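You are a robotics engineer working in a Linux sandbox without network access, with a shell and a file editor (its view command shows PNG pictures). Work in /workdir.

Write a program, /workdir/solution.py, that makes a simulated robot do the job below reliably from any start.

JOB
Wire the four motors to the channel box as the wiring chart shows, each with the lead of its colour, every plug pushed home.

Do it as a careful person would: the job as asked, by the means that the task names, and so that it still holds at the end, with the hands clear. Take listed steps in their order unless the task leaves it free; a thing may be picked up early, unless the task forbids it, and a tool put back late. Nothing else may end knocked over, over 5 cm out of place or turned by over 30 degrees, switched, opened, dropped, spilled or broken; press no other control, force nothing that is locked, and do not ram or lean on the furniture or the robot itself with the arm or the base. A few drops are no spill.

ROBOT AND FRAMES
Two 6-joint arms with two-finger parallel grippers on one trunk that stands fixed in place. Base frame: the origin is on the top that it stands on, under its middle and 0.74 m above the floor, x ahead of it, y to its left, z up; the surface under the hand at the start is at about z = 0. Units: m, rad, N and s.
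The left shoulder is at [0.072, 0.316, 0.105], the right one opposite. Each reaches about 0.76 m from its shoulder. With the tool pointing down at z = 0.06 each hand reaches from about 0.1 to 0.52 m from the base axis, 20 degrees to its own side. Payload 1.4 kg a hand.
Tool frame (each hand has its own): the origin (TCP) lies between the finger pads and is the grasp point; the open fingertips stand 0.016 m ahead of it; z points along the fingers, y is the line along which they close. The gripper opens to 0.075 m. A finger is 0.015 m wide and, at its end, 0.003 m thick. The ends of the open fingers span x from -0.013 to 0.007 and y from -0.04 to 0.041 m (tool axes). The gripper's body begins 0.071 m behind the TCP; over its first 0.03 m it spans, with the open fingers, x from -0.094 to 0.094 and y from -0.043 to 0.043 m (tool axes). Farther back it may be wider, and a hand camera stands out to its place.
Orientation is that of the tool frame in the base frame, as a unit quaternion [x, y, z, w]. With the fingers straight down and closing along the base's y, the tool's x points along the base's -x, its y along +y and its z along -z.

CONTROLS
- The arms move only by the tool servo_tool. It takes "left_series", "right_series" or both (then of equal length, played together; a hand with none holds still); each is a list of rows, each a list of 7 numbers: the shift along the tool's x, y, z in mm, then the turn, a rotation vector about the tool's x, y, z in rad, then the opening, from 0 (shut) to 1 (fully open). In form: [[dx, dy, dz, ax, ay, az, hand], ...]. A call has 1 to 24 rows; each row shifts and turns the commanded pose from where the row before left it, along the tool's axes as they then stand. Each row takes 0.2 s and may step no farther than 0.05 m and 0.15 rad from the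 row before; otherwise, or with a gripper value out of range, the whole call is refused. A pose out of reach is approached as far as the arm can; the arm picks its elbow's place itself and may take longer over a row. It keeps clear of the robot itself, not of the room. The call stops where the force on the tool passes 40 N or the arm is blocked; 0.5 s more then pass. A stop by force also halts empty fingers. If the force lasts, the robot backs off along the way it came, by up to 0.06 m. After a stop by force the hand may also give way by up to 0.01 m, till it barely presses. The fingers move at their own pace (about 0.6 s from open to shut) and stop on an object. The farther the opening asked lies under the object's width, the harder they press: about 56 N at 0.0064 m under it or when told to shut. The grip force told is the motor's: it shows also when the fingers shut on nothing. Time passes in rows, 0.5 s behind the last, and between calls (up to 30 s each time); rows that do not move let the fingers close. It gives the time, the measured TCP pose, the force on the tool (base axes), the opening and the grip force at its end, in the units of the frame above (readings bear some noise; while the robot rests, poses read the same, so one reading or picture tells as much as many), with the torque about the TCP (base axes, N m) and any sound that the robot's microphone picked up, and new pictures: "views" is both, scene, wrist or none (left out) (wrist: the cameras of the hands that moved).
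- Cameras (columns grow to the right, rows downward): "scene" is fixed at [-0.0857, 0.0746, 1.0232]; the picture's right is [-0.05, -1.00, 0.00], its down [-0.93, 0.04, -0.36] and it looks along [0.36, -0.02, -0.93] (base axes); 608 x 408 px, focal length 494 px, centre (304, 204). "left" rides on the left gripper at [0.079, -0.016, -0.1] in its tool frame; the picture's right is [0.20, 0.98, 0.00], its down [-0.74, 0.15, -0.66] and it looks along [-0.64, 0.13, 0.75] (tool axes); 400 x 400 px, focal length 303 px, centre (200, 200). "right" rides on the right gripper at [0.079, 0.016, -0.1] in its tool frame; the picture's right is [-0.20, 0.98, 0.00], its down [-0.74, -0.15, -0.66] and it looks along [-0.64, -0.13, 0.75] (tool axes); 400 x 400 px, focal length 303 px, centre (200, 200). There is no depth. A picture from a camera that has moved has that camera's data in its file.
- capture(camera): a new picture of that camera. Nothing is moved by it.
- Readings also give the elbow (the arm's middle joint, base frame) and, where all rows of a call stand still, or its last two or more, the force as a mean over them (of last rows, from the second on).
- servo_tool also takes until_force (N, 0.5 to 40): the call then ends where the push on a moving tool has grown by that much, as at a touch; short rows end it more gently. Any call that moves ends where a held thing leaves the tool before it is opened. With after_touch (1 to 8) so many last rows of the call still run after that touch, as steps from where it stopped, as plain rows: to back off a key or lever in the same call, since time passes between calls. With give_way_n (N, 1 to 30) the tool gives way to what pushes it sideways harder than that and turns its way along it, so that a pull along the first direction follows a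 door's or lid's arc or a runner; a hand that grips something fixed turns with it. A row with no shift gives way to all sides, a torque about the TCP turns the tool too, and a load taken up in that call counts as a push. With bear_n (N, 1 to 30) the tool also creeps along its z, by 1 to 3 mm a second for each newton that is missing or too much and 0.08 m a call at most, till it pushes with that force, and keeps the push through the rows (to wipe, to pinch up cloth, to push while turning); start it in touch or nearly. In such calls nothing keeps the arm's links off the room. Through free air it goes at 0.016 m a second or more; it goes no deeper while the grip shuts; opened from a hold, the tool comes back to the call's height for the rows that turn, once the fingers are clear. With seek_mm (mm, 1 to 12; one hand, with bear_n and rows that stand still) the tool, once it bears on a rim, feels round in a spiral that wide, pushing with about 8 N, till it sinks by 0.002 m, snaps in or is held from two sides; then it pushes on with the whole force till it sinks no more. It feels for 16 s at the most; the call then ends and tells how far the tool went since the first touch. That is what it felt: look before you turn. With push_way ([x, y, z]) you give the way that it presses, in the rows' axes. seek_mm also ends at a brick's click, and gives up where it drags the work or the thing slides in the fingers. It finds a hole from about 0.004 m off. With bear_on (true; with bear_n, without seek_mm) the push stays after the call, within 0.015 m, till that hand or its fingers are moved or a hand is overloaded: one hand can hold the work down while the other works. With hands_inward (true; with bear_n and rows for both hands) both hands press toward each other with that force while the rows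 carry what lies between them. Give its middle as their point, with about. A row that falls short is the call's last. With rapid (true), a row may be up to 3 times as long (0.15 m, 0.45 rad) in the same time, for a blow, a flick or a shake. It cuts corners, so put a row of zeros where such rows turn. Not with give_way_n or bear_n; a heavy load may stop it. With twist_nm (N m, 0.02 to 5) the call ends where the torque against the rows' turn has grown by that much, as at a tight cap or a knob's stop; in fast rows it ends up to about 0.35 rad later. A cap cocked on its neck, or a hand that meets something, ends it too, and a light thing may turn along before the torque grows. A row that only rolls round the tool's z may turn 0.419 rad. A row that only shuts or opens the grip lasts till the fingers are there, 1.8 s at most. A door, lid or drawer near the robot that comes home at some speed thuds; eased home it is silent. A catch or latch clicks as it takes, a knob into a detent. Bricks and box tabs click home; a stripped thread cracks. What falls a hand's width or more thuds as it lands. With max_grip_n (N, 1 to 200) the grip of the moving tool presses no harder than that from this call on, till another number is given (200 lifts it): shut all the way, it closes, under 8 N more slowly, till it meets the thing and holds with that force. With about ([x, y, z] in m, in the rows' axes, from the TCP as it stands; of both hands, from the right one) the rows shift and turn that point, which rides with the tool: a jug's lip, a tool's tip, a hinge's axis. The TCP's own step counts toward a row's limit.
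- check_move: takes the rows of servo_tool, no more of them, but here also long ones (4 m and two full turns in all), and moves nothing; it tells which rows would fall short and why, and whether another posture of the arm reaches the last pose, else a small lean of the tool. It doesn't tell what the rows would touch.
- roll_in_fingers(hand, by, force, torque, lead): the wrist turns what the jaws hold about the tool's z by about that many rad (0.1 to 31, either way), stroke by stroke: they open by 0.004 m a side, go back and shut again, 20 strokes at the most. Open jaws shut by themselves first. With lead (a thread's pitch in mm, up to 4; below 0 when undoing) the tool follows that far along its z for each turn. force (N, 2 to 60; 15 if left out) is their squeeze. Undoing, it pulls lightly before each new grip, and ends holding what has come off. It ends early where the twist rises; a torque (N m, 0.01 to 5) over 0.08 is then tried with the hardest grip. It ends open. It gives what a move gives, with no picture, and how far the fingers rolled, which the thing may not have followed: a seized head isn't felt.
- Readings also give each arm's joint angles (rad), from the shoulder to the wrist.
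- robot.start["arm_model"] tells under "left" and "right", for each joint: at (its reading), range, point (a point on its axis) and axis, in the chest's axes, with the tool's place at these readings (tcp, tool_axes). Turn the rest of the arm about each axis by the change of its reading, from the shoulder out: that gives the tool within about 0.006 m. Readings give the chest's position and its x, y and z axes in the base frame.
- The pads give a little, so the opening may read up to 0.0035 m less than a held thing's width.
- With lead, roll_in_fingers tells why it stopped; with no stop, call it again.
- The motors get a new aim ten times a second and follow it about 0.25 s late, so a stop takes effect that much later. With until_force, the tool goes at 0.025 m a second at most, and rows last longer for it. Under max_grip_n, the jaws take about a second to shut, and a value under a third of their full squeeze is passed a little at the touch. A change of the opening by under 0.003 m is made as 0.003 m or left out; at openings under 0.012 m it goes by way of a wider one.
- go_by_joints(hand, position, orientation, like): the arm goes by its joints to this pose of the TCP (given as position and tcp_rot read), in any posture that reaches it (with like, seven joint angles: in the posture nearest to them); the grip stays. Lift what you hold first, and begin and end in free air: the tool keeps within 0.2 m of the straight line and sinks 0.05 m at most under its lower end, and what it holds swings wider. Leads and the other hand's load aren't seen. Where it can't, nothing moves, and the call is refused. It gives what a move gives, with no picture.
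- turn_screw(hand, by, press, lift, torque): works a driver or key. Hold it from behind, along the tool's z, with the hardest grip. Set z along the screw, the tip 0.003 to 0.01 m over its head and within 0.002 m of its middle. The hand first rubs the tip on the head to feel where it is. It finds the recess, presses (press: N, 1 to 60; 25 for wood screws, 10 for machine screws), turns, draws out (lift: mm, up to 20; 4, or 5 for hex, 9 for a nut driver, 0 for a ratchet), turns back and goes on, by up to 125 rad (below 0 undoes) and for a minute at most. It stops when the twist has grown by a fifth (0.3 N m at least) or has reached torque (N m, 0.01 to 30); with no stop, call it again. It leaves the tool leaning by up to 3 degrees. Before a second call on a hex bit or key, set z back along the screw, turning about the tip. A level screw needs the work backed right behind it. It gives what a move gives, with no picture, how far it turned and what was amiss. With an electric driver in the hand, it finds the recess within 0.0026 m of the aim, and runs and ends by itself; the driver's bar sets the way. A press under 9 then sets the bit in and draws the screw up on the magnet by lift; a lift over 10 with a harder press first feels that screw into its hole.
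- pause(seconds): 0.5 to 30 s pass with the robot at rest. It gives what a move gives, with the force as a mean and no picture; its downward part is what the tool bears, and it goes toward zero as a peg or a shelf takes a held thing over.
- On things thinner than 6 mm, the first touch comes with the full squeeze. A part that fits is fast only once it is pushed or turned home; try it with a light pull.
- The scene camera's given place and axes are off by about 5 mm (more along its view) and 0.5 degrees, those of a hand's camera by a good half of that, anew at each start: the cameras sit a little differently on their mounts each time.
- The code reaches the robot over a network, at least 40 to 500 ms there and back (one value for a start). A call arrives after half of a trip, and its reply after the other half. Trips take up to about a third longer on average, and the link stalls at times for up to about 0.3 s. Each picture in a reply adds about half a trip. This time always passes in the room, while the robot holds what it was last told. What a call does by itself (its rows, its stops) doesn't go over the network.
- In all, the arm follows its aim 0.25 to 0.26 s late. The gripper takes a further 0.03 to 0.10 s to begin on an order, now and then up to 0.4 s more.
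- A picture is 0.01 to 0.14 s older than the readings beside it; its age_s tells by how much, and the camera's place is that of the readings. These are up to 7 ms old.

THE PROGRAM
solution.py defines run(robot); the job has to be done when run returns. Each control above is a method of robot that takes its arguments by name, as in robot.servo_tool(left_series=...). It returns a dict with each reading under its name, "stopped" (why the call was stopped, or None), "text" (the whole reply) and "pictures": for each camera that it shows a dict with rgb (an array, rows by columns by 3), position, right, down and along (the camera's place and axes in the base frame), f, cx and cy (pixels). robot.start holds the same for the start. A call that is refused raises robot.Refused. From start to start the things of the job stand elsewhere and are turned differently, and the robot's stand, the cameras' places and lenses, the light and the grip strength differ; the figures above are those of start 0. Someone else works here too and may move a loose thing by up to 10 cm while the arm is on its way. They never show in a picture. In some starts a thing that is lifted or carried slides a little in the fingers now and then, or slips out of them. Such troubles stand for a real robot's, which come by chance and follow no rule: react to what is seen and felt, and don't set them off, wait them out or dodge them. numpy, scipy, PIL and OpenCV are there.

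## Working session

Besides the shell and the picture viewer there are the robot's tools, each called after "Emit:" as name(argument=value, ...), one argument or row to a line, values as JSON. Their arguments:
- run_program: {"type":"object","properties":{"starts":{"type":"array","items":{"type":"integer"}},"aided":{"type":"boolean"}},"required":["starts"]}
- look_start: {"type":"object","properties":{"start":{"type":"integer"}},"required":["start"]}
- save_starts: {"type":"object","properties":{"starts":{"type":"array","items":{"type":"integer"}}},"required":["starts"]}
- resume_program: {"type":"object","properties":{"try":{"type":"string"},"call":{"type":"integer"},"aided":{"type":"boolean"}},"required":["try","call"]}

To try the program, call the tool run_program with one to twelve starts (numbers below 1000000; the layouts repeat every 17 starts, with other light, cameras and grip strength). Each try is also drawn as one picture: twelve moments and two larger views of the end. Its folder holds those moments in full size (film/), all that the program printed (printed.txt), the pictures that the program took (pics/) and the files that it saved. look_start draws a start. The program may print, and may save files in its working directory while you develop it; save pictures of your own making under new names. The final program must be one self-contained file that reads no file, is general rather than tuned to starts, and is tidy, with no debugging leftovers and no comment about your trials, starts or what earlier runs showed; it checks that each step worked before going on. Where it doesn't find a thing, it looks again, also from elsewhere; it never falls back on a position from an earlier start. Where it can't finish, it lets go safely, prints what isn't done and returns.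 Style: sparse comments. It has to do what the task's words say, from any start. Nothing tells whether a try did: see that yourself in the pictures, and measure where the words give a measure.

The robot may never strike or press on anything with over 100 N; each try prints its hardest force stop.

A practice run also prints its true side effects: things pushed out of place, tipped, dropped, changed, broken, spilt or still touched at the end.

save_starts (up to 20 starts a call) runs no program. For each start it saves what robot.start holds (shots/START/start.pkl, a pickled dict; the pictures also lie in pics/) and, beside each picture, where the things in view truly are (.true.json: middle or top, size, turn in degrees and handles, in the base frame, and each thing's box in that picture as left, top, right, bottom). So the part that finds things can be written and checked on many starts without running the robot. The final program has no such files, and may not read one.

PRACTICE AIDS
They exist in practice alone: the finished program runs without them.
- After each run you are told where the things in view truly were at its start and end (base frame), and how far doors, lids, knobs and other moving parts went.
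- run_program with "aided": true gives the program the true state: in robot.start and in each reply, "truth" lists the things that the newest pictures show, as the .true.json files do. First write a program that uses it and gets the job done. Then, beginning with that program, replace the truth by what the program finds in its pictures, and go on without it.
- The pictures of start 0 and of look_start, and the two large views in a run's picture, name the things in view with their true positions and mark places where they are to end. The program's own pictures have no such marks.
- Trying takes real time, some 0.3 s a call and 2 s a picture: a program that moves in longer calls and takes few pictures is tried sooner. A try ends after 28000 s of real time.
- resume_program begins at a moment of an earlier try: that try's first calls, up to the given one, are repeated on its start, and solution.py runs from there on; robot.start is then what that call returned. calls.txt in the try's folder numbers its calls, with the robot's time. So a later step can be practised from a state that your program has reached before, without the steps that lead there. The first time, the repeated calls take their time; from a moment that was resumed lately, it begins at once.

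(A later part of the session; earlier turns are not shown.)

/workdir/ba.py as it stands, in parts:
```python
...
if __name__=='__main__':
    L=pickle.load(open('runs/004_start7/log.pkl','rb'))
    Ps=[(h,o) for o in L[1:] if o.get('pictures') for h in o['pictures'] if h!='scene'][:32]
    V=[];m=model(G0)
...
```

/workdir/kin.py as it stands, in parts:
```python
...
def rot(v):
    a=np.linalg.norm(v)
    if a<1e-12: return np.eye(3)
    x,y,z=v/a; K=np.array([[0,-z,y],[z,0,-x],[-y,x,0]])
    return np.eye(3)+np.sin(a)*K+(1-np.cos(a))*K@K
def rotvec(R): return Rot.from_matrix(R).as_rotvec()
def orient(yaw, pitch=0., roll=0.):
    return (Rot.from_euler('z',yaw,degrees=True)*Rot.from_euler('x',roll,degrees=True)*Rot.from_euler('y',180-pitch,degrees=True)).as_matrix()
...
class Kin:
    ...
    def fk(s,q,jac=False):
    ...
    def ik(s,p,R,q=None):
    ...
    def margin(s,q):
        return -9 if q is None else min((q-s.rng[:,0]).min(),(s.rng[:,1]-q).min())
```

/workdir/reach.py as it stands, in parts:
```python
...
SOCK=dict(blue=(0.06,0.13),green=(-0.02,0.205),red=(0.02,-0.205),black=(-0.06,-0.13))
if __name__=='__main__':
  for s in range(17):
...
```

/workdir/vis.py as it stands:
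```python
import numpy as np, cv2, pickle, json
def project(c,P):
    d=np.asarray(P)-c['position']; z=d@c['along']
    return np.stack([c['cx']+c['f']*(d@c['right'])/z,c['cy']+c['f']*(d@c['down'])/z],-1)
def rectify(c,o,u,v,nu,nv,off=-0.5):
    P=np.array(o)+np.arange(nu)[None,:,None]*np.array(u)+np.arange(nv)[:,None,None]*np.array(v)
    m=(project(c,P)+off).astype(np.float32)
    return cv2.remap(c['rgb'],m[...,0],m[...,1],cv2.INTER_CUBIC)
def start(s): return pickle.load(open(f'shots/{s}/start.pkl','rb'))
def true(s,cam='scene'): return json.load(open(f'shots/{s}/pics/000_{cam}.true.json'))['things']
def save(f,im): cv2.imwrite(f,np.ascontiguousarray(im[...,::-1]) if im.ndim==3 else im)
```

Emit:
run_program(
  starts=[7,12],
)

```text
start 7: the program ran to its end; ended at 72 s after 39 calls; force stops 0; side effects: none; picture: runs/006_start7/film.png
truly, at the start (base frame, m): blue lead middle [0.226, 0.173, 0.01]; blue plug middle [0.197, 0.279, 0.006], turned 28.0 degrees; blue plug middle [0.236, 0.284, 0.006], turned 15.0 degrees; red lead middle [0.275, -0.139, 0.01]; red plug middle [0.259, -0.03, 0.006], turned 20.0 degrees; red plug middle [0.299, -0.03, 0.006], turned 8.0 degrees; green lead middle [0.304, 0.077, 0.01]; green plug middle [0.283, 0.184, 0.006], turned 23.0 degrees; green plug middle [0.322, 0.186, 0.006], turned 11.0 degrees; black lead middle [0.219, -0.145, 0.01]; black plug middle [0.183, -0.041, 0.006], turned 31.0 degrees; black plug middle [0.223, -0.034, 0.006], turned 18.0 degrees; teal club t-shirt middle [0.319, -0.531, 0.032], its own corners (two of the hem, then the upper outer ends) [[0.315, -0.452, 0.001], [0.323, -0.524, 0.001], [0.221, -0.58, 0.001], [0.396, -0.476, 0.001]], the middle of its top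 edge [0.297, -0.615, 0.005], 20% lying open; motor test rig middle [0.445, 0.0, 0.045], turned -90.0 degrees; wiring chart middle [0.6, 0.0, 0.133], turned -90.0 degrees
truly, at the end (base frame, m): blue lead middle [0.226, 0.173, 0.01]; blue plug middle [0.197, 0.279, 0.006], turned 28.0 degrees; blue plug middle [0.236, 0.284, 0.006], turned 15.0 degrees; red lead middle [0.275, -0.139, 0.01]; red plug middle [0.259, -0.03, 0.006], turned 20.0 degrees; red plug middle [0.299, -0.03, 0.006], turned 8.0 degrees; green lead middle [0.304, 0.077, 0.01]; green plug middle [0.283, 0.184, 0.006], turned 23.0 degrees; green plug middle [0.322, 0.186, 0.006], turned 11.0 degrees; black lead middle [0.219, -0.145, 0.01]; black plug middle [0.183, -0.041, 0.006], turned 31.0 degrees; black plug middle [0.223, -0.034, 0.006], turned 18.0 degrees; motor test rig middle [0.445, 0.0, 0.045], turned -90.0 degrees; wiring chart middle [0.6, 0.0, 0.133], turned -90.0 degrees; teal club t-shirt middle [0.319, -0.531, 0.032], its own corners (two of the hem, then the upper outer ends) [[0.315, -0.452, 0.001], [0.323, -0.524, 0.001], [0.221, -0.58, 0.001], [0.396, -0.476, 0.001]], the middle of its top edge [0.297, -0.615, 0.005], 20% lying open
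] err [4.6 3.2 8. ] [ 1.1 -1.3  0.3] F [-0.4, -1.5, 1.1] 0.075 None 51.5 1.2
      dq [ 1.  2. 24.  2. -2.  0.] cmd-q [ 3. 13. 11.  9.  3.  8.]
joint 3 1
28 right 2 cmd [ 0.3194 -0.1094  0.0566] err [5.9 4.8 7.8] [ 1.5 -1.6  0.4] F [0.3, -1.4, 1.7] 0.075 None 53.4 1.4
      dq [ 0.  0.  2. 50.  0.  0.] cmd-q [ 3. 13.  9. 19.  3.  8.]
joint 3 0
29 right 2 cmd [ 0.33 -0.1   0.06] err [-0.6 -1.9  5.7] [ 0.  -0.   0.4] F [-0.2, 0.1, 2.6] 0.075 None 55.1 1.1
      dq [  0.   0.   0. -22.   2.   0.] cmd-q [  3.  13.   9. -19.   1.   8.]
joint 3 -1
30 right 2 cmd [ 0.3404 -0.0908  0.0642] err [-1.8 -2.7  4.9] [-0.3  0.3  0.3] F [-0.6, -1.7, 3.1] 0.075 None 56.8 1.0
      dq [  0.   0.   0. -53.   0.   1.] cmd-q [  3.  13.   9. -26.   1.   7.]
joint 3 0
31 right 2 cmd [ 0.33 -0.1   0.06] err [6.1 5.  8.1] [ 1.6 -1.8  0.3] F [0.2, -0.7, 2.0] 0.075 None 58.6 1.2
      dq [ 0.  0.  0. 12.  0.  0.] cmd-q [ 3. 13.  9. 22.  1.  7.]
joint 4 1
32 right 2 cmd [ 0.336  -0.1079  0.0619] err [3.9 6.6 7.3] [ 2.  -1.2  0.8] F [1.0, -0.6, 1.9] 0.075 None 60.4 1.0
      dq [ 0.  0.  0.  2. 42.  0.] cmd-q [ 3. 13.  9. 20. 19.  7.]
joint 4 0
33 right 2 cmd [ 0.33 -0.1   0.06] err [7.3 0.6 8.1] [ 0.3 -2.3 -0.3] F [-1.3, -1.7, 1.0] 0.075 None 62.2 1.1
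      dq [  2.   0.   2.   5. -18.   2.] cmd-q [  1.  13.   7.  15. -23.   5.]
joint 4 -1
34 right 2 cmd [ 0.3238 -0.0921  0.0586] err [6.6 1.1 7.7] [ 0.4 -2.1 -0.2] F [-2.0, -2.3, 0.0] 0.075 None 63.9 1.5
      dq [  0.   0.   0.   0. -64.  -2.] cmd-q [  1.  13.   7.  15. -19.   7.]
joint 4 0
35 right 2 cmd [ 0.33 -0.1   0.06] err [2.4 6.2 6.5] [ 2.  -0.6  0.8] F [0.1, -1.5, 0.4] 0.075 None 65.6 0.9
      dq [-2.  0.  0.  2. 19.  0.] cmd-q [ 3. 13.  7. 13. 22.  7.]
joint 5 1
36 right 1 cmd [ 0.3301 -0.0974  0.06  ] err [2.8 4.8 6.4] [ 1.4 -0.8  1.1] F [-1.0, -2.7, 0.7] 0.075 None 67.2 0.8
      dq [ 2.  0.  0.  0.  8. 51.] cmd-q [ 1. 13.  7. 13. 14. 16.]
joint 5 0
37 right 1 cmd [ 0.33 -0.1   0.06] err [3.1 5.7 6.4] [ 2.1 -0.9 -0.3] F [-0.6, -2.1, 1.1] 0.075 None 68.8 0.9
      dq [  0.   0.   0.   0.   0. -33.] cmd-q [  1.  13.   7.  13.  14. -11.]
joint 5 -1
38 right 1 cmd [ 0.3301 -0.1026  0.06  ] err [2.9 5.6 6.4] [ 2.1 -0.8 -0.3] F [-0.7, -0.6, 1.0] 0.075 None 70.4 1.0
      dq [  0.   2.   0.   0.   0. -60.] cmd-q [  1.  11.   7.  13.  14. -11.]
joint 5 0
39 right 1 cmd [ 0.33 -0.1   0.06] err [3.2 3.8 6.1] [ 1.3 -0.7  1. ] F [-0.8, -2.0, 0.3] 0.075 None 72.0 0.8
      dq [-2.  0.  0.  0.  0. 30.] cmd-q [ 3. 11.  7. 13. 14. 19.]

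start 12: the program ran to its end; ended at 68 s after 39 calls; force stops 0; side effects: none; picture: runs/006_start12/film.png
truly, at the start (base frame, m): blue lead middle [0.215, 0.259, 0.01]; blue plug middle [0.2, 0.367, 0.006], turned 20.0 degrees; blue plug middle [0.24, 0.367, 0.006], turned 8.0 degrees; red lead middle [0.303, -0.124, 0.01]; red plug middle [0.254, -0.027, 0.006], turned 39.0 degrees; red plug middle [0.292, -0.014, 0.006], turned 27.0 degrees; green lead middle [0.292, 0.307, 0.01]; green plug middle [0.276, 0.415, 0.006], turned 20.0 degrees; green plug middle [0.316, 0.415, 0.006], turned 8.0 degrees; black lead middle [0.24, -0.028, 0.01]; black plug middle [0.243, 0.081, 0.006], turned 10.0 degrees; black plug middle [0.282, 0.074, 0.006], turned -3.0 degrees; teal club t-shirt middle [0.319, -0.431, 0.032], its own corners (two of the hem, then the upper outer ends) [[0.315, -0.352, 0.001], [0.323, -0.424, 0.001], [0.221, -0.48, 0.001], [0.396, -0.376, 0.001]], the middle of its top edge [0.297, -0.515, 0.005], 20% lying open; motor test rig middle [0.445, 0.1, 0.045], turned -90.0 degrees; wiring chart middle [0.605, 0.101, 0.133], turned -91.0 degrees
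truly, at the end (base frame, m): blue lead middle [0.215, 0.259, 0.01]; blue plug middle [0.2, 0.367, 0.006], turned 20.0 degrees; blue plug middle [0.24, 0.367, 0.006], turned 8.0 degrees; red lead middle [0.303, -0.124, 0.01]; red plug middle [0.254, -0.027, 0.006], turned 39.0 degrees; red plug middle [0.292, -0.014, 0.006], turned 27.0 degrees; green lead middle [0.292, 0.307, 0.01]; green plug middle [0.276, 0.415, 0.006], turned 20.0 degrees; green plug middle [0.316, 0.415, 0.006], turned 8.0 degrees; black lead middle [0.24, -0.028, 0.01]; black plug middle [0.243, 0.081, 0.006], turned 10.0 degrees; black plug middle [0.282, 0.074, 0.006], turned -3.0 degrees; motor test rig middle [0.445, 0.1, 0.045], turned -90.0 degrees; wiring chart middle [0.605, 0.101, 0.133], turned -91.0 degrees; teal club t-shirt middle [0.319, -0.431, 0.032], its own corners (two of the hem, then the upper outer ends) [[0.315, -0.352, 0.001], [0.323, -0.424, 0.001], [0.221, -0.48, 0.001], [0.396, -0.376, 0.001]], the middle of its top edge [0.297, -0.515, 0.005], 20% lying open
 0.06] err [5.8 3.8 9.7] [ 1.4 -1.6  0.2] F [0.7, 0.6, 3.6] 0.075 None 49.0 1.0
      dq [ 1.  0. 19.  0.  2.  0.] cmd-q [ 3. 15. 13. 11.  1.  8.]
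joint 3 1
28 right 2 cmd [ 0.3194 -0.1094  0.0566] err [6.6 4.6 8.9] [ 1.5 -1.7  0.4] F [0.6, -0.4, 1.8] 0.075 None 50.6 1.1
      dq [-1.  0.  0. 56.  0.  0.] cmd-q [ 4. 15. 13. 15.  1.  8.]
joint 3 0
29 right 2 cmd [ 0.33 -0.1   0.06] err [-0.3 -1.5  6.7] [ 0.  -0.1  0.4] F [0.0, -2.5, 2.9] 0.075 None 52.3 0.9
      dq [  1.   2.   0. -21.   0.   0.] cmd-q [  3.  13.  13. -24.   1.   8.]
joint 3 -1
30 right 2 cmd [ 0.3404 -0.0908  0.0642] err [-0.3 -1.3  6.7] [-0.  -0.1  0.4] F [-0.7, -0.6, 2.8] 0.075 None 53.9 0.9
      dq [  0.   0.   1. -61.   0.   1.] cmd-q [  3.  13.  12. -23.   1.   7.]
joint 3 0
31 right 2 cmd [ 0.33 -0.1   0.06] err [7.  5.1 9.5] [ 1.6 -1.9  0.3] F [1.8, -0.6, 2.8] 0.075 None 55.6 1.0
      dq [ 0.  0.  0. 15.  0. -1.] cmd-q [ 3. 13. 12. 22.  1.  8.]
joint 4 1
32 right 2 cmd [ 0.336  -0.1079  0.0619] err [4.6 6.3 8.4] [ 2.  -1.3  0.6] F [1.4, 0.3, 2.9] 0.075 None 57.3 1.4
      dq [ 0.  0.  0.  6. 45.  0.] cmd-q [ 3. 13. 12. 16. 16.  8.]
joint 4 0
33 right 2 cmd [ 0.33 -0.1   0.06] err [7.5 2.  9.1] [ 0.7 -2.2 -0. ] F [1.0, 0.8, 2.3] 0.075 None 58.9 1.0
      dq [  0.   0.   2.   0. -30.   0.] cmd-q [  3.  13.  10.  16. -14.   8.]
joint 4 -1
34 right 2 cmd [ 0.3238 -0.0921  0.0586] err [7.4 1.4 8.9] [ 0.6 -2.2 -0.1] F [-0.1, -1.4, 0.8] 0.075 None 60.6 0.9
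      dq [  0.   0.   0.   1. -57.   0.] cmd-q [  3.  13.  10.  15. -17.   8.]
joint 4 0
35 right 2 cmd [ 0.33 -0.1   0.06] err [4.  5.4 7.7] [ 1.7 -1.1  0.6] F [-0.3, -1.6, 2.1] 0.075 None 62.3 0.9
      dq [ 0.  0.  0.  0. 28.  0.] cmd-q [ 3. 13. 10. 15. 15.  8.]
joint 5 1
36 right 1 cmd [ 0.3301 -0.0974  0.06  ] err [4.1 5.  7.7] [ 1.5 -1.   1. ] F [0.2, -1.0, 1.7] 0.075 None 63.7 1.1
      dq [ 0.  0.  0.  0.  0. 52.] cmd-q [ 3. 13. 10. 15. 15. 16.]
joint 5 0
37 right 1 cmd [ 0.33 -0.1   0.06] err [3.8 6.5 7.6] [ 2.4 -1.1 -0.5] F [-1.0, -1.6, 2.1] 0.075 None 65.2 0.8
      dq [  0.   0.   0.   0.   1. -30.] cmd-q [  3.  13.  10.  15.  14. -14.]
joint 5 -1
38 right 1 cmd [ 0.3301 -0.1026  0.06  ] err [3.9 6.2 7.3] [ 2.3 -1.1 -0.4] F [-0.7, -1.9, 0.7] 0.075 None 66.7 0.8
      dq [  0.   0.   2.   0.   0. -61.] cmd-q [  3.  13.   8.  15.  14. -13.]
joint 5 0
39 right 1 cmd [ 0.33 -0.1   0.06] err [3.5 4.3 6.8] [ 1.3 -0.9  0.8] F [-0.7, -1.9, 0.6] 0.075 None 68.1 0.9
      dq [ 0.  2.  0.  4.  0. 33.] cmd-q [ 3. 11.  8. 11. 14. 14.]
```

```bash
cd /workdir; for d in runs/006* runs/007*; do echo $d; grep -v joint $d/printed.txt | paste - - | sed 's/.*err/err/; s/F \[.*None//' | cut -c1-150; done
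```

```text
runs/006_start12
err [-1.5 -1.6  0.4] [-0.1  1.5  0.7]  1.8 1.1	      dq [ 395. -658.  850. -665.  203.  330.] cmd-q [ 11. -11.  18. -27.  19.  18.]
err [-8.9 -8.5 -4.9] [-0.8  1.6  0.6]  3.7 1.0	      dq [ 310.  236.  -39. -115.  138.  292.] cmd-q [ 10.  18. -30. -13.  15.  15.]
err [-8.7 -8.3 -4.7] [-0.8  1.6  0.6]  5.1 0.8	      dq [2. 1. 0. 0. 0. 0.] cmd-q [  8.  17. -30. -13.  15.  15.]
err [-9.9 -3.3 -2.6] [-0.4  0.9 -0.1]  7.0 1.3	      dq [-24.  51. -59. -10.   0. -13.] cmd-q [-10.  20. -27. -13.  -2. -13.]
err [ 2.2  0.8 -4.1] [-0.4  1.2  0.6]  8.8 1.2	      dq [22. -7. 12.  2.  0. 13.] cmd-q [ 10. -27.  17.  -5.  15.  15.]
err [ 4.1  1.9 -3.2] [0.1 0.6 0.6]  10.7 1.2	      dq [ 46. -56.  56.   0.  17.  43.] cmd-q [ 10. -23.  12.  12.  16.  17.]
err [-8.5 -3.  -2.5] [-0.1  0.5 -0.1]  12.6 1.3	      dq [-26.   9. -10.   0.   0. -12.] cmd-q [-10.  20. -29.  -5.  -2. -16.]
err [-2.9 -4.8 -2.1] [0.3 0.3 0.6]  14.4 1.0	      dq [ 27.  52. -56.   0.   2.  14.] cmd-q [ 10.  22. -33.  17.  15.  17.]
err [-1.2  4.7 -4.6] [-0.3  0.7 -0.2]  16.3 1.1	      dq [-26.  -7.  15.   0.   0. -14.] cmd-q [-11. -25.  12.  -5.  -4. -16.]
err [-1.7  0.5 -3.1] [-1.2  0.6 -0.4]  18.2 1.3	      dq [-52. -57.  56.  -6.  -7. -51.] cmd-q [-11. -20.  11. -18. -18. -15.]
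err [-4.2 -8.4 -2. ] [-0.7  0.3  0.3]  20.0 1.0	      dq [ 30.  10. -14.   0.   2.  20.] cmd-q [ 11.  22. -30.   1.   1.  15.]
err [-1.8 -5.  -7.6] [-0.6  0.3  0.3]  21.9 1.1	      dq [  3.  -2. -59.  60.  -2.   1.] cmd-q [  8.   4. -32.  23.   3.  14.]
err [ 0.8 -2.   8.6] [ 0.2 -0.5  0.4]  23.7 1.2	      dq [  2.   2.  19. -40.   2.   2.] cmd-q [  6.  22.  10. -19.   1.  12.]
err [ 1.6 -0.8  8.9] [ 0.4 -0.5  0.3]  25.6 1.1	      dq [  0.  28.  53. -82.   0.   0.] cmd-q [  6.  20.  13. -19.   1.  12.]
err [-1.4 -3.8 -8.3] [-0.6  0.5  0.3]  27.5 1.1	      dq [  0.   0. -16.  40.   0.   0.] cmd-q [  6.  -6. -27.  23.   1.  12.]
err [-0.8 -3.7 -6.4] [-0.6  0.4  0.2]  29.3 1.3	      dq [59. -2. -7.  8. -2.  0.] cmd-q [  7.  -4. -20.  15.   3.  12.]
err [-4.3  0.8 -6.5] [-0.6  0.5  1.3]  31.2 0.9	      dq [-43.   2.  -2.   0.   2.   0.] cmd-q [-10.  -6. -18.  15.   1.  12.]
err [-3.9  1.1 -6.6] [-0.6  0.6  1.1]  33.0 1.0	      dq [-60.   0.   0.   0.   0.   2.] cmd-q [-10.  -6. -18.  15.   1.  10.]
err [-1.1 -2.7 -6. ] [-0.6  0.3  0.3]  34.9 1.2	      dq [46.  0. -2.  2.  0.  0.] cmd-q [  4.  -6. -16.  13.   1.  10.]
err [-0.1 -1.5  1.9] [ 0.4 -0.7  0.3]  36.5 0.9	      dq [ 0. 35.  2. -2.  0.  0.] cmd-q [  4.  19. -18.  15.   1.  10.]
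err [ -1.5  -3.  -10.9] [-1.1  1.   0.3]  38.2 0.8	      dq [  0. -19.  -2.   2.   0.   0.] cmd-q [  4. -22. -16.  13.   1.  10.]
err [-0.7 -2.6 -9.5] [-0.9  1.   0.2]  39.9 1.0	      dq [ -2. -63.  -1.   0.  -2.   0.] cmd-q [  6. -19. -15.  13.   3.  10.]
err [ 0.1 -1.5  2.9] [ 0.5 -0.7  0.3]  41.5 0.9	      dq [ 2. 21.  0.  0.  2.  2.] cmd-q [  4.  20. -15.  13.   1.   8.]
err [6.1 4.  9.3] [ 1.4 -1.6  0.3]  43.4 1.1	      dq [ 0.  2. 35.  0.  0. -2.] cmd-q [ 4. 18. 10. 13.  1. 10.]
err [-2.2 -3.2 -1.3] [ 0.1 -0.1  0.3]  45.2 1.3	      dq [  1.   3. -27.   0.   0.   2.] cmd-q [  3.  15. -23.  13.   1.   8.]
err [-3.1 -4.5 -3.1] [-0.1  0.2  0.3]  47.1 1.1	      dq [ -1.   0. -55.   2.  -2.   0.] cmd-q [  4.  15. -28.  11.   3.   8.]
err [5.8 3.8 9.7] [ 1.4 -1.6  0.2]  49.0 1.0	      dq [ 1.  0. 19.  0.  2.  0.] cmd-q [ 3. 15. 13. 11.  1.  8.]
err [6.6 4.6 8.9] [ 1.5 -1.7  0.4]  50.6 1.1	      dq [-1.  0.  0. 56.  0.  0.] cmd-q [ 4. 15. 13. 15.  1.  8.]
err [-0.3 -1.5  6.7] [ 0.  -0.1  0.4]  52.3 0.9	      dq [  1.   2.   0. -21.   0.   0.] cmd-q [  3.  13.  13. -24.   1.   8.]
err [-0.3 -1.3  6.7] [-0.  -0.1  0.4]  53.9 0.9	      dq [  0.   0.   1. -61.   0.   1.] cmd-q [  3.  13.  12. -23.   1.   7.]
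err [7.  5.1 9.5] [ 1.6 -1.9  0.3]  55.6 1.0	      dq [ 0.  0.  0. 15.  0. -1.] cmd-q [ 3. 13. 12. 22.  1.  8.]
err [4.6 6.3 8.4] [ 2.  -1.3  0.6]  57.3 1.4	      dq [ 0.  0.  0.  6. 45.  0.] cmd-q [ 3. 13. 12. 16. 16.  8.]
err [7.5 2.  9.1] [ 0.7 -2.2 -0. ]  58.9 1.0	      dq [  0.   0.   2.   0. -30.   0.] cmd-q [  3.  13.  10.  16. -14.   8.]
err [7.4 1.4 8.9] [ 0.6 -2.2 -0.1]  60.6 0.9	      dq [  0.   0.   0.   1. -57.   0.] cmd-q [  3.  13.  10.  15. -17.   8.]
err [4.  5.4 7.7] [ 1.7 -1.1  0.6]  62.3 0.9	      dq [ 0.  0.  0.  0. 28.  0.] cmd-q [ 3. 13. 10. 15. 15.  8.]
err [4.1 5.  7.7] [ 1.5 -1.   1. ]  63.7 1.1	      dq [ 0.  0.  0.  0.  0. 52.] cmd-q [ 3. 13. 10. 15. 15. 16.]
err [3.8 6.5 7.6] [ 2.4 -1.1 -0.5]  65.2 0.8	      dq [  0.   0.   0.   0.   1. -30.] cmd-q [  3.  13.  10.  15.  14. -14.]
err [3.9 6.2 7.3] [ 2.3 -1.1 -0.4]  66.7 0.8	      dq [  0.   0.   2.   0.   0. -61.] cmd-q [  3.  13.   8.  15.  14. -13.]
err [3.5 4.3 6.8] [ 1.3 -0.9  0.8]  68.1 0.9	      dq [ 0.  2.  0.  4.  0. 33.] cmd-q [ 3. 11.  8. 11. 14. 14.]
runs/006_start7
err [-3.3  2.5 -2.9] [0.1 1.6 1.3]  1.9 1.1	      dq [ 412. -654.  860. -675.  204.  337.] cmd-q [ -3. -13.   6. -15.  21.  14.]
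err [-9.4 -7.  -3.3] [-0.6  1.9  0.9]  3.8 1.3	      dq [300. 234. -58. -93. 134. 285.] cmd-q [  6.  18. -22. -22.  21.  17.]
err [-9.1 -6.8 -3.1] [-0.7  1.8  0.8]  5.2 0.9	      dq [ 0.  0. -1.  0.  2.  3.] cmd-q [  6.  18. -21. -22.  19.  14.]
err [-10.5  -4.9  -1.6] [-0.6  1.2 -0.1]  7.2 1.4	      dq [-30.  52. -56.  -9.   0. -15.] cmd-q [ -6.  20. -22. -24.   3. -12.]
err [ 0.2 -0.4 -5.3] [-0.7  1.8  0.8]  9.2 1.6	      dq [26. -5. 19.  0.  0. 14.] cmd-q [ 10. -29.  16. -13.  19.  15.]
err [ 2.1  3.1 -2.9] [0.2 0.9 0.8]  11.2 1.6	      dq [ 51. -58.  51.   0.  19.  47.] cmd-q [  5. -23.  15.   3.  19.  14.]
err [-9.2 -3.5 -2.9] [-0.3  0.9 -0.2]  13.1 1.4	      dq [-33.  11. -11.   0.   0. -18.] cmd-q [ -8.  18. -24. -13.   0. -14.]
err [-3.8 -2.1 -0.5] [0.5 0.3 0.8]  15.1 1.1	      dq [ 35.  52. -63.   0.   0.  19.] cmd-q [  4.  20. -22.   9.  19.  14.]
err [-0.7  2.5 -4.2] [-0.5  1.  -0.3]  17.1 1.2	      dq [-37.  -9.  23.   0.   0. -21.] cmd-q [ -6. -25.  16. -13.   0. -12.]
err [ 0.6 -1.4 -3.2] [-1.4  0.7 -0.6]  19.0 1.4	      dq [-54. -52.  52. -12.  -5. -54.] cmd-q [ -4. -25.  19. -20. -15.  -8.]
err [-4.3 -7.5 -1.8] [-0.7  0.5  0.3]  21.0 1.1	      dq [ 40.   7. -12.   2.   2.  27.] cmd-q [  8.  20. -24.  -3.   3.  15.]
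err [-0.4 -2.8 -5.6] [-0.2  0.2  0.4]  22.9 1.1	      dq [  2.   0. -63.  57.   0.   1.] cmd-q [  6.  -0. -23.  21.   3.  14.]
err [ 0.1 -1.6  9. ] [ 0.1 -0.3  0.4]  24.9 1.2	      dq [  2.   0.  23. -34.   0.   2.] cmd-q [  4.  20.  16. -26.   3.  12.]
err [ 2.1  0.5 10. ] [ 0.4 -0.5  0.5]  26.8 1.0	      dq [  0.  30.  51. -86.   0.   2.] cmd-q [  4.  17.  21. -23.   3.  10.]
err [-0.4 -2.  -6.9] [-0.5  0.5  0.5]  28.8 1.0	      dq [  0.  -2. -16.  38.   0.  -2.] cmd-q [  4.  -8. -19.  22.   3.  12.]
err [ 0.5 -2.2 -6.6] [-0.4  0.3  0.3]  30.9 1.2	      dq [57.  0. -2.  0.  0.  2.] cmd-q [  7.  -8. -17.  22.   3.  10.]
err [-2.6  1.7 -6.5] [-0.3  0.3  1.1]  32.8 1.0	      dq [-45.   0.   0.   0.   0.  -2.] cmd-q [ -8.  -8. -17.  22.   3.  12.]
err [-1.8  0.7 -6.4] [-0.4  0.2  0.8]  34.7 1.0	      dq [-63.   0.   0.   0.   2.   2.] cmd-q [ -5.  -8. -17.  22.   1.  10.]
err [ 0.8 -3.  -6. ] [-0.4  0.3  0.1]  36.7 1.7	      dq [45.  0. -2.  2. -2.  0.] cmd-q [ 10.  -8. -15.  20.   3.  10.]
err [ 1.2 -1.6  2.2] [ 0.7 -0.8  0.3]  38.5 1.0	      dq [ 2. 33.  0.  2.  0.  0.] cmd-q [  8.  19. -15.  18.   3.  10.]
err [ -0.5  -3.5 -11.9] [-1.1  1.2  0.2]  40.2 0.9	      dq [  0. -14.  -1.   2.   0.   0.] cmd-q [  8. -27. -14.  16.   3.  10.]
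err [ -0.7  -2.2 -10.2] [-1.   1.   0.2]  42.0 1.2	      dq [  4. -66.   0.   3.   2.   0.] cmd-q [  4. -21. -14.  13.   1.  10.]
err [ 0.2 -1.   1.6] [ 0.5 -0.6  0.3]  43.7 1.0	      dq [ 1. 22.  0.  0. -2.  2.] cmd-q [  3.  17. -14.  13.   3.   8.]
err [6.8 5.2 9.8] [ 1.6 -1.7  0.3]  45.7 1.1	      dq [ 0.  0. 31.  0.  0.  0.] cmd-q [ 3. 17. 15. 13.  3.  8.]
err [-0.3 -1.3  0.7] [ 0.4 -0.4  0.3]  47.6 1.2	      dq [  0.   2. -30.   0.   0.   0.] cmd-q [  3.  15. -15.  13.   3.   8.]
err [-3.  -4.1 -2.5] [-0.1  0.   0.3]  49.6 1.0	      dq [ -1.   0. -50.   2.   2.   0.] cmd-q [  4.  15. -25.  11.   1.   8.]
err [4.6 3.2 8. ] [ 1.1 -1.3  0.3]  51.5 1.2	      dq [ 1.  2. 24.  2. -2.  0.] cmd-q [ 3. 13. 11.  9.  3.  8.]
err [5.9 4.8 7.8] [ 1.5 -1.6  0.4]  53.4 1.4	      dq [ 0.  0.  2. 50.  0.  0.] cmd-q [ 3. 13.  9. 19.  3.  8.]
err [-0.6 -1.9  5.7] [ 0.  -0.   0.4]  55.1 1.1	      dq [  0.   0.   0. -22.   2.   0.] cmd-q [  3.  13.   9. -19.   1.   8.]
err [-1.8 -2.7  4.9] [-0.3  0.3  0.3]  56.8 1.0	      dq [  0.   0.   0. -53.   0.   1.] cmd-q [  3.  13.   9. -26.   1.   7.]
err [6.1 5.  8.1] [ 1.6 -1.8  0.3]  58.6 1.2	      dq [ 0.  0.  0. 12.  0.  0.] cmd-q [ 3. 13.  9. 22.  1.  7.]
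err [3.9 6.6 7.3] [ 2.  -1.2  0.8]  60.4 1.0	      dq [ 0.  0.  0.  2. 42.  0.] cmd-q [ 3. 13.  9. 20. 19.  7.]
err [7.3 0.6 8.1] [ 0.3 -2.3 -0.3]  62.2 1.1	      dq [  2.   0.   2.   5. -18.   2.] cmd-q [  1.  13.   7.  15. -23.   5.]
err [6.6 1.1 7.7] [ 0.4 -2.1 -0.2]  63.9 1.5	      dq [  0.   0.   0.   0. -64.  -2.] cmd-q [  1.  13.   7.  15. -19.   7.]
err [2.4 6.2 6.5] [ 2.  -0.6  0.8]  65.6 0.9	      dq [-2.  0.  0.  2. 19.  0.] cmd-q [ 3. 13.  7. 13. 22.  7.]
err [2.8 4.8 6.4] [ 1.4 -0.8  1.1]  67.2 0.8	      dq [ 2.  0.  0.  0.  8. 51.] cmd-q [ 1. 13.  7. 13. 14. 16.]
err [3.1 5.7 6.4] [ 2.1 -0.9 -0.3]  68.8 0.9	      dq [  0.   0.   0.   0.   0. -33.] cmd-q [  1.  13.   7.  13.  14. -11.]
err [2.9 5.6 6.4] [ 2.1 -0.8 -0.3]  70.4 1.0	      dq [  0.   2.   0.   0.   0. -60.] cmd-q [  1.  11.   7.  13.  14. -11.]
err [3.2 3.8 6.1] [ 1.3 -0.7  1. ]  72.0 0.8	      dq [-2.  0.  0.  0.  0. 30.] cmd-q [ 3. 11.  7. 13. 14. 19.]
runs/007*grep: runs/007*/printed.txt: No such file or directory
```

```bash
cd /workdir; cat > exparm.py <<'EOF'
import pickle, time
LOG=[]
OUT=open('out.txt','w')
def say(*a): print(*a,file=OUT,flush=True)
def truth(o,name): return [t for t in o['truth'] if t['name']==name]
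class Arm:
    def __init__(s,robot,h):
        s.r=robot; s.h=h; s.k=Kin(START or robot.start,h); s.take(robot.start); s.cp=s.p.copy(); s.cR=s.R.copy(); s.g=1.
        d=np.array([8,21,20,21,18,15])*1e-3; s.up=d.copy(); s.dn=-d
    def take(s,o):
        s.o=o; s.q=np.array(o[s.h+'_joint angles'])[J]; s.p=np.array(o[s.h+'_position']); s.R=Rot.from_quat(o[s.h+'_tcp_rot']).as_matrix()
    def send(s,qs,hold=2,**kw):
        rows=[]
        for q in qs:
            p,R=s.k.fk(q)
            rv=rotvec(s.cR.T@R); n=int(max(1,np.ceil(np.linalg.norm(p-s.cp)/0.045),np.ceil(np.linalg.norm(rv)/0.14)))
            d=(p-s.cp)/n
            for i in range(n):
                rows.append([float(x) for x in np.r_[s.cR.T@d*1000,rv/n,s.g]]); s.cR=s.cR@rot(rv/n)
            s.cp=p; s.qc=q
        rows+=[[0]*6+[s.g]]*hold
        while rows:
            k=dict(kw)
            if len(rows)>24: k.pop('views',None)
            o=s.r.servo_tool(**{s.h+'_series':rows[:24]},**k); rows=rows[24:]
            s.take(o); LOG.append(o)
            if o['stopped']: break
        return o
    def line(s,p=None,R=None,g=None,step=0.025,hold=2,extra=None,learn=True,**kw):
        p=s.p if p is None else np.array(p,float); R=s.R if R is None else R
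        if g is not None: s.g=g
        rv=rotvec(s.R.T@R); n=int(max(1,np.ceil(np.linalg.norm(p-s.p)/step),np.ceil(np.linalg.norm(rv)/0.11)))
        Q=[s.k.ik(s.p,s.R,s.q)]
        for i in range(1,n+1):
            Q.append(s.k.ik(s.p+(p-s.p)*i/n,s.R@rot(rv*i/n),Q[-1])); assert s.k.margin(Q[-1])>0.03
        Q=np.array(Q); V=np.diff(Q,axis=0)*n
        V=np.vstack([V,V[-1:]]); w=np.clip(V/0.002,-1,1)
        C=Q+(s.up+s.dn)/2+w*(s.up-s.dn)/2
        if extra is not None: C=C+np.linspace(0,1,n+1)[:,None]*extra
        q0=s.q; o=s.send(C,hold,**kw)
        if learn and hold>=2 and not o['stopped']:
            e=C[-1]-s.k.ik(s.p,s.R,s.q)
            s.up=np.where(V[-1]>0.004,s.up+0.6*(e-s.up),s.up); s.dn=np.where(V[-1]<-0.004,s.dn+0.6*(e-s.dn),s.dn)
        s.tell(p,R); return o
    def tell(s,p,R):
        o=s.o
        say(len(LOG),s.h[0],p.round(4),'err',((s.p-p)*1000).round(1),np.degrees(rotvec(s.R@R.T)).round(1),'F',o[s.h+'_force'],o[s.h+'_finger_gap'],o['stopped'],o.get('sound'),o['clock'])
    def settle(s,p,R,tol=0.0008,**kw):
        for i in range(4):
            s.line(p,R,**kw)
            if np.linalg.norm(s.p-p)<tol: break
    def grip(s,g,**kw):
        s.g=g; o=s.r.servo_tool(**{s.h+'_series':[[0]*6+[g]]*2},**kw); s.take(o); LOG.append(o); s.tell(s.p,s.R); return o
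    def shot(s,cam=None):
        o=s.r.capture(camera=cam or s.h); LOG.append(o); return o
START=None
EOF
cat > e5.py <<'EOF'
def run(robot):
  try:
    A=Arm(robot,'right'); LOG.append(robot.start)
    dp=np.array([0,0.0025,-0.001]); dR=rot(np.radians([1.2,-0.3,2.3]))
    R=dR@orient(90,30); p=np.array([0.299,-0.03-0.009,0.0184])-dp
    A.line([0.33,-0.2,0.12],orient(40,20),g=0.42)
    A.settle(p+[0,0,0.06],R); A.shot()
    A.settle(p+[0,0,0.02],R); A.shot()
    A.line(p+[0,0,0.005],R,step=0.005); A.shot()
    for k in range(4): A.line(p+[0,0,0.002-0.003*k],R,learn=False)
    A.shot()
    A.line(A.p+[0,0,0.001],R,learn=False)
    A.grip(0.0,views='wrist')
    A.line(p+[0,0,0.03],R,step=0.01,views='both')
    R=dR@orient(0,30); p=np.array([0.4025-0.01-0.023,-0.205,0.025+0.0124])-dp
    A.line([0.3,-0.1,0.07],dR@orient(45,30),views='both')
    A.line(p+[-0.04,0,0.01],R,views='both')
    A.settle(p+[-0.015,0,0.0],R); A.shot();A.shot('scene')
    A.settle(p+[-0.005,0,0.0],R); A.shot()
  finally:
    pickle.dump(LOG,open('log.pkl','wb'))
EOF
cat kin.py exparm.py e5.py > solution.py
```

```text
(no output)
```

Emit:
run_program(
  starts=[7],
  aided=true,
)

```text
start 7: the program ran to its end; ended at 51 s after 33 calls; force stops 0; side effects: red lead b is still touched; picture: runs/007_start7/film.png
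truly, at the start (base frame, m): blue lead middle [0.226, 0.173, 0.01]; blue plug middle [0.197, 0.279, 0.006], turned 28.0 degrees; blue plug middle [0.236, 0.284, 0.006], turned 15.0 degrees; red lead middle [0.275, -0.139, 0.01]; red plug middle [0.259, -0.03, 0.006], turned 20.0 degrees; red plug middle [0.299, -0.03, 0.006], turned 8.0 degrees; green lead middle [0.304, 0.077, 0.01]; green plug middle [0.283, 0.184, 0.006], turned 23.0 degrees; green plug middle [0.322, 0.186, 0.006], turned 11.0 degrees; black lead middle [0.219, -0.145, 0.01]; black plug middle [0.183, -0.041, 0.006], turned 31.0 degrees; black plug middle [0.223, -0.034, 0.006], turned 18.0 degrees; teal club t-shirt middle [0.319, -0.531, 0.032], its own corners (two of the hem, then the upper outer ends) [[0.315, -0.452, 0.001], [0.323, -0.524, 0.001], [0.221, -0.58, 0.001], [0.396, -0.476, 0.001]], the middle of its top edge [0.297, -0.615, 0.005], 20% lying open; motor test rig middle [0.445, 0.0, 0.045], turned -90.0 degrees; wiring chart middle [0.6, 0.0, 0.133], turned -90.0 degrees
truly, at the end (base frame, m): blue lead middle [0.226, 0.173, 0.01]; blue plug middle [0.197, 0.279, 0.006], turned 28.0 degrees; blue plug middle [0.236, 0.284, 0.006], turned 15.0 degrees; red lead middle [0.24, -0.186, 0.014]; red plug middle [0.257, -0.053, 0.006], turned -3.0 degrees; red plug middle [0.379, -0.208, 0.024], turned 60.0 degrees; green lead middle [0.304, 0.077, 0.01]; green plug middle [0.283, 0.184, 0.006], turned 23.0 degrees; green plug middle [0.322, 0.186, 0.006], turned 11.0 degrees; black lead middle [0.217, -0.145, 0.009]; black plug middle [0.183, -0.041, 0.006], turned 33.0 degrees; black plug middle [0.223, -0.034, 0.006], turned 15.0 degrees; motor test rig middle [0.445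, 0.0, 0.045], turned -90.0 degrees; wiring chart middle [0.6, 0.0, 0.133], turned -90.0 degrees; teal club t-shirt middle [0.319, -0.531, 0.032], its own corners (two of the hem, then the upper outer ends) [[0.315, -0.452, 0.001], [0.323, -0.524, 0.001], [0.221, -0.58, 0.001], [0.396, -0.476, 0.001]], the middle of its top edge [0.297, -0.615, 0.005], 20% lying open
```

```bash
cd /workdir; d=$(ls -d runs/* | tail -1); cat $d/out.txt; cat > show.py <<'EOF'
import sys,pickle,cv2,numpy as np
from vis import *
def pics(run,cam):
    L=pickle.load(open(run+'/log.pkl','rb'))
    return [(i,o) for i,o in enumerate(L) if o.get('pictures') and cam in o['pictures']]
def grid(ims,cols):
    ims=list(ims)+[np.zeros_like(ims[0])]*(-len(ims)%cols)
    return np.vstack([np.hstack(ims[i:i+cols]) for i in range(0,len(ims),cols)])
if __name__=='__main__':
    run,cam,k,cols=sys.argv[1],sys.argv[2],float(sys.argv[3]),int(sys.argv[4])
    P=pics(run,cam); print([i for i,o in P])
    P=eval('P['+sys.argv[5]+']') if ':' in sys.argv[5] else [P[int(i)] for i in sys.argv[5].split(',')]
    ims=[]
    for i,o in P:
        im=o['pictures'][cam]['rgb']
        if cam!='scene': im=im[::-1,::-1]
        if len(sys.argv)>6: a,b,c,d=map(int,sys.argv[6].split(',')); im=im[b:d,a:c]
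        im=cv2.resize(im,None,fx=k,fy=k,interpolation=cv2.INTER_CUBIC); cv2.putText(im,str(i),(3,15),0,0.5,(255,255,0)); ims.append(im)
    save('v/a.png',grid(ims,cols))
EOF
python3 show.py $d right 1.5 4 1: 70,120,330,400
```

```text
2 r [ 0.33 -0.2   0.12] err [-0.4  0.5  0.2] [0.1 0.2 0.1] F [7.4, 1.9, 4.1] 0.0312 None None 2.9
3 r [ 0.299  -0.0415  0.0794] err [0.6 1.1 0. ] [-0.  -0.   0.1] F [-7.6, -5.2, -1.9] 0.0312 None None 6.1
4 r [ 0.299  -0.0415  0.0794] err [ 1.4 -0.3  0.6] [-0.  -0.1 -0.2] F [7.1, 4.7, 1.5] 0.0312 None None 7.6
5 r [ 0.299  -0.0415  0.0794] err [-2.3 -0.9 -2.5] [-0.4  0.4  0.2] F [6.7, 3.8, 2.4] 0.0312 None None 9.2
6 r [ 0.299  -0.0415  0.0794] err [ 0.8 -1.3 -1.6] [-0.   0.1 -0.2] F [0.2, 0.1, -3.9] 0.0312 None None 10.8
8 r [ 0.299  -0.0415  0.0394] err [-3.3 -1.1 -1.9] [-0.4  0.4 -0. ] F [0.7, -1.3, 4.0] 0.0312 None None 12.8
9 r [ 0.299  -0.0415  0.0394] err [-0.9 -1.  -1.2] [-0.2  0.2 -0.1] F [-6.2, -4.6, -1.8] 0.0312 None None 14.4
10 r [ 0.299  -0.0415  0.0394] err [0.7 0.3 1.1] [ 0.1 -0.2 -0.2] F [-3.0, -2.0, -4.4] 0.0312 None None 15.9
11 r [ 0.299  -0.0415  0.0394] err [0.5 0.  0.3] [ 0.2 -0.1  0. ] F [-1.6, -0.1, 3.0] 0.0312 None None 17.5
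13 r [ 0.299  -0.0415  0.0244] err [ 0.3  0.2 -0.5] [-0.  0. -0.] F [0.5, 0.0, 4.6] 0.0312 None None 20.0
15 r [ 0.299  -0.0415  0.0214] err [0.6 0.4 0.2] [ 0.1 -0.1 -0. ] F [0.3, 0.4, 4.3] 0.0312 None None 22.1
16 r [ 0.299  -0.0415  0.0184] err [0.7 0.3 1.5] [-0.  0. -0.] F [-0.5, -0.8, 6.1] 0.0312 None None 23.6
17 r [ 0.299  -0.0415  0.0154] err [0.6 0.4 4.4] [-0.  0. -0.] F [0.9, -0.1, 9.2] 0.0311 None None 25.3
18 r [ 0.299  -0.0415  0.0124] err [0.7 0.4 7.2] [ 0.1  0.  -0. ] F [1.0, 0.6, 11.9] 0.031 None None 26.9
20 r [ 0.2997 -0.0411  0.0206] err [0.6 0.4 1.6] [ 0.1 -0.1  0. ] F [-3.8, -2.3, -3.8] 0.0312 None None 28.8
21 r [ 0.3007 -0.0404  0.0229] err [0. 0. 0.] [0. 0. 0.] F [-2.0, -1.2, 0.1] 0.0108 None None 30.2
22 r [ 0.299  -0.0415  0.0494] err [-0.4 -0.1 -1.7] [0.1 0.1 0.2] F [-0.2, 0.4, -5.5] 0.0108 None None 32.5
23 r [ 0.3  -0.1   0.07] err [-1.1 -1.5 -0.8] [-0.3  0.3 -0.1] F [5.3, 5.8, 0.8] 0.0108 None None 35.7
24 r [ 0.3295 -0.2075  0.0484] err [-2.4 -1.1 -1.7] [-0.3  0.6 -0. ] F [-0.5, 0.1, 2.7] 0.0108 None None 38.9
25 r [ 0.3545 -0.2075  0.0384] err [ 0.5 -0.4  0.7] [-0.1 -0.1 -0.1] F [-7.0, -1.5, -2.3] 0.0108 None None 40.9
26 r [ 0.3545 -0.2075  0.0384] err [0.6 0.4 0.5] [ 0.1 -0.3 -0.1] F [1.9, 2.0, 2.6] 0.0108 None None 42.4
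27 r [ 0.3545 -0.2075  0.0384] err [-0.5 -0.3  0.3] [-0.   0.1 -0.1] F [-7.0, -3.0, -2.9] 0.0108 None None 44.0
30 r [ 0.3645 -0.2075  0.0384] err [1.6 0.4 0.2] [ 0.1 -0.1  0.3] F [-5.2, -0.3, -0.6] 0.0108 None None 46.2
31 r [ 0.3645 -0.2075  0.0384] err [0.6 1.1 0.5] [ 0.2  0.  -0.1] F [7.6, 1.7, -0.5] 0.0108 None None 47.8
32 r [ 0.3645 -0.2075  0.0384] err [ 0.8 -0.2  1.1] [ 0.1 -0.2 -0.2] F [6.9, 3.4, 0.5] 0.0108 None None 49.4
33 r [ 0.3645 -0.2075  0.0384] err [-0.7  0.4 -1. ] [0.1 0.1 0.1] F [1.1, 0.3, 2.8] 0.0108 None None 51.0
[0, 6, 11, 13, 18, 20, 21, 22, 23, 27, 33]
```

View /workdir/v/a.png

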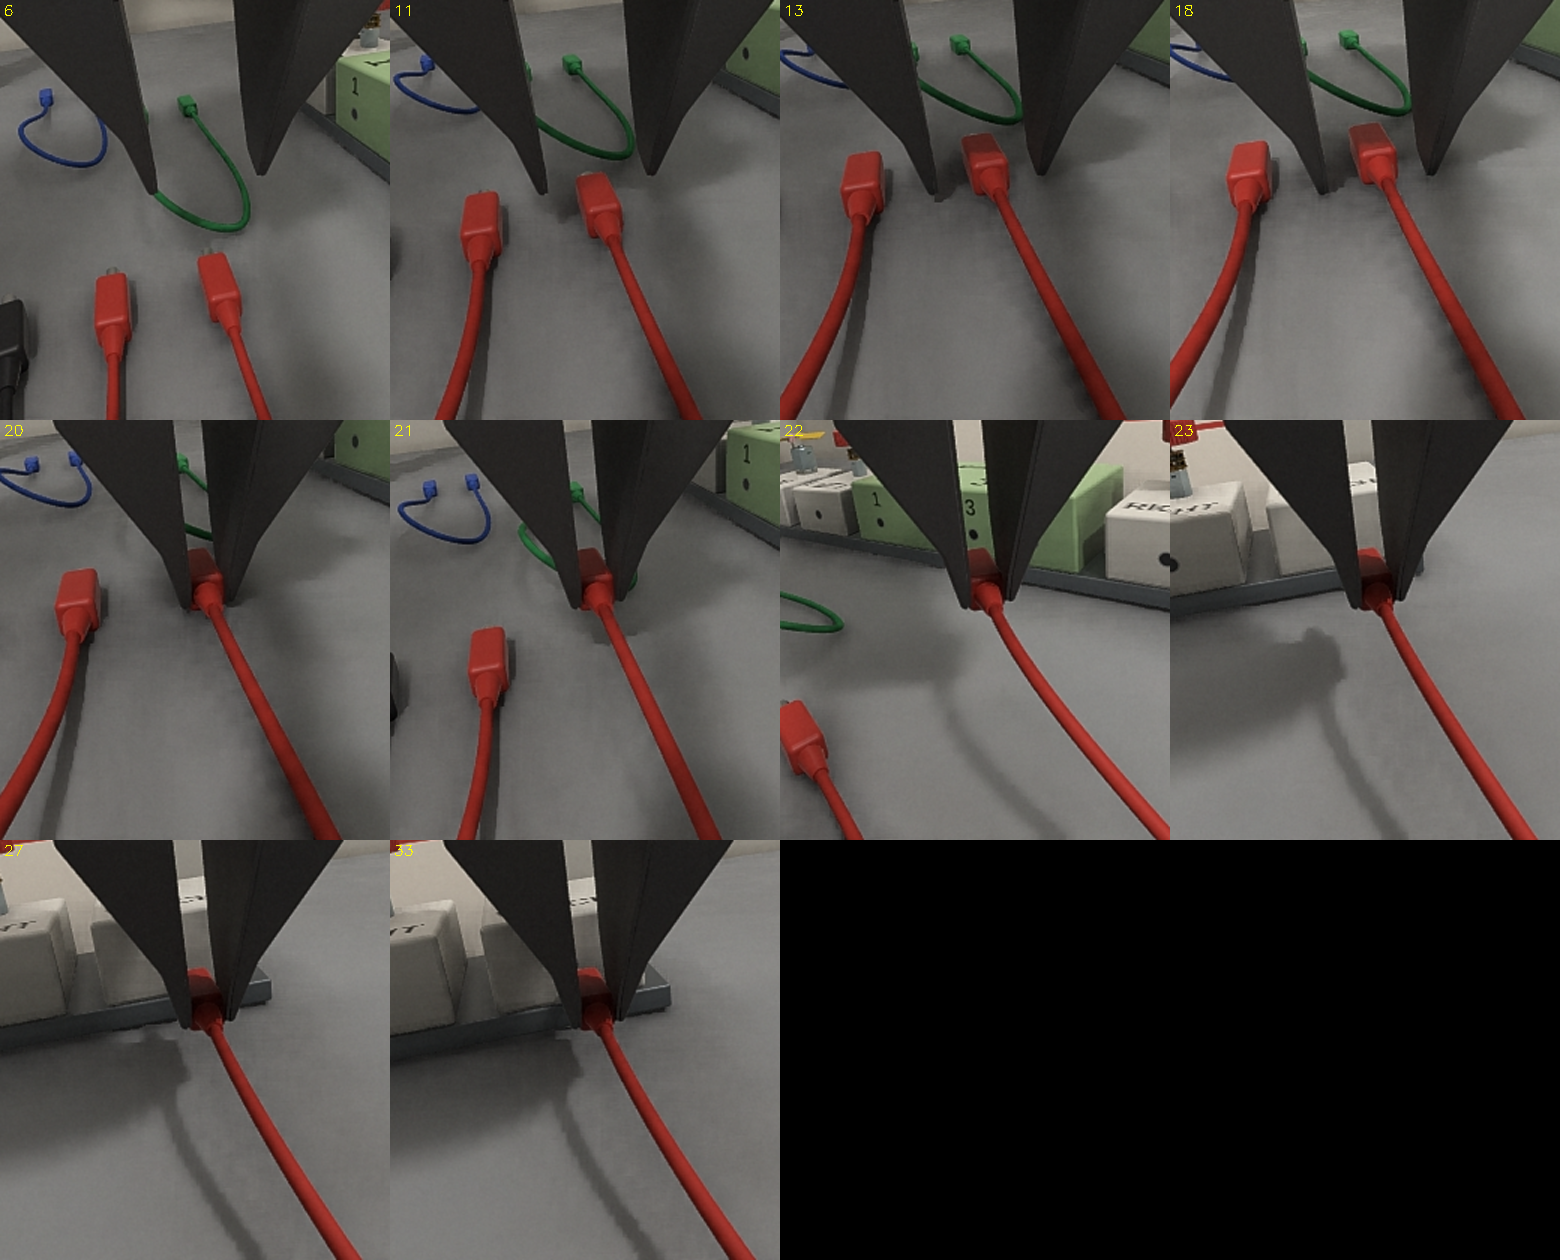

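```bash
cd /workdir; cat > e6.py <<'EOF'
def rep(o):
    say('     truth',[t['centre'] for t in truth(o,'red plug') if t['centre'][2]>0.012],[(t['centre'],t['yaw']) for t in truth(o,'motor test rig')],o['right_wrist_torque'],[l for l in o['text'].split('\n') if not l.startswith(('left','right','chest','clock'))])
def run(robot):
  global START
  try:
    say('arm_model' in robot.start, robot.start.keys())
    START=pickle.load(open('/workdir/shots/7/start.pkl','rb'))
    A=Arm(robot,'right'); LOG.append(robot.start); A.g=0
    R=rot(np.radians([1.2,-0.3,2.3]))@orient(0,30); p=A.p+[0,0.003,0.001]
    A.line(A.p+[-0.02,0,0],R)
    o=robot.go_by_joints(hand='right',position=list(p+[-0.025,0,0]),orientation=list(Rot.from_matrix(R).as_quat())); A.take(o); A.cp=p+[-0.025,0,0]; A.cR=R; A.tell(A.cp,R); rep(o)
    d=np.array([8,21,20,21,18,15])*1e-3; A.up=d.copy(); A.dn=-d
    rep(A.line(p+[-0.012,0,0],R,step=0.005,views='wrist'))
    rep(A.line(p+[-0.003,0,0],R,step=0.005,views='wrist'))
    for k in range(14):
        c=A.cp+[0.003,0,0]
        o=A.send([A.k.ik(c,A.cR,A.q)],views='wrist'); A.tell(p,R); rep(o)
        if o['stopped']: break
  finally:
    pickle.dump(LOG,open('log.pkl','wb'))
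EOF
cat kin.py exparm.py e6.py > solution.py
```

```text
(no output)
```

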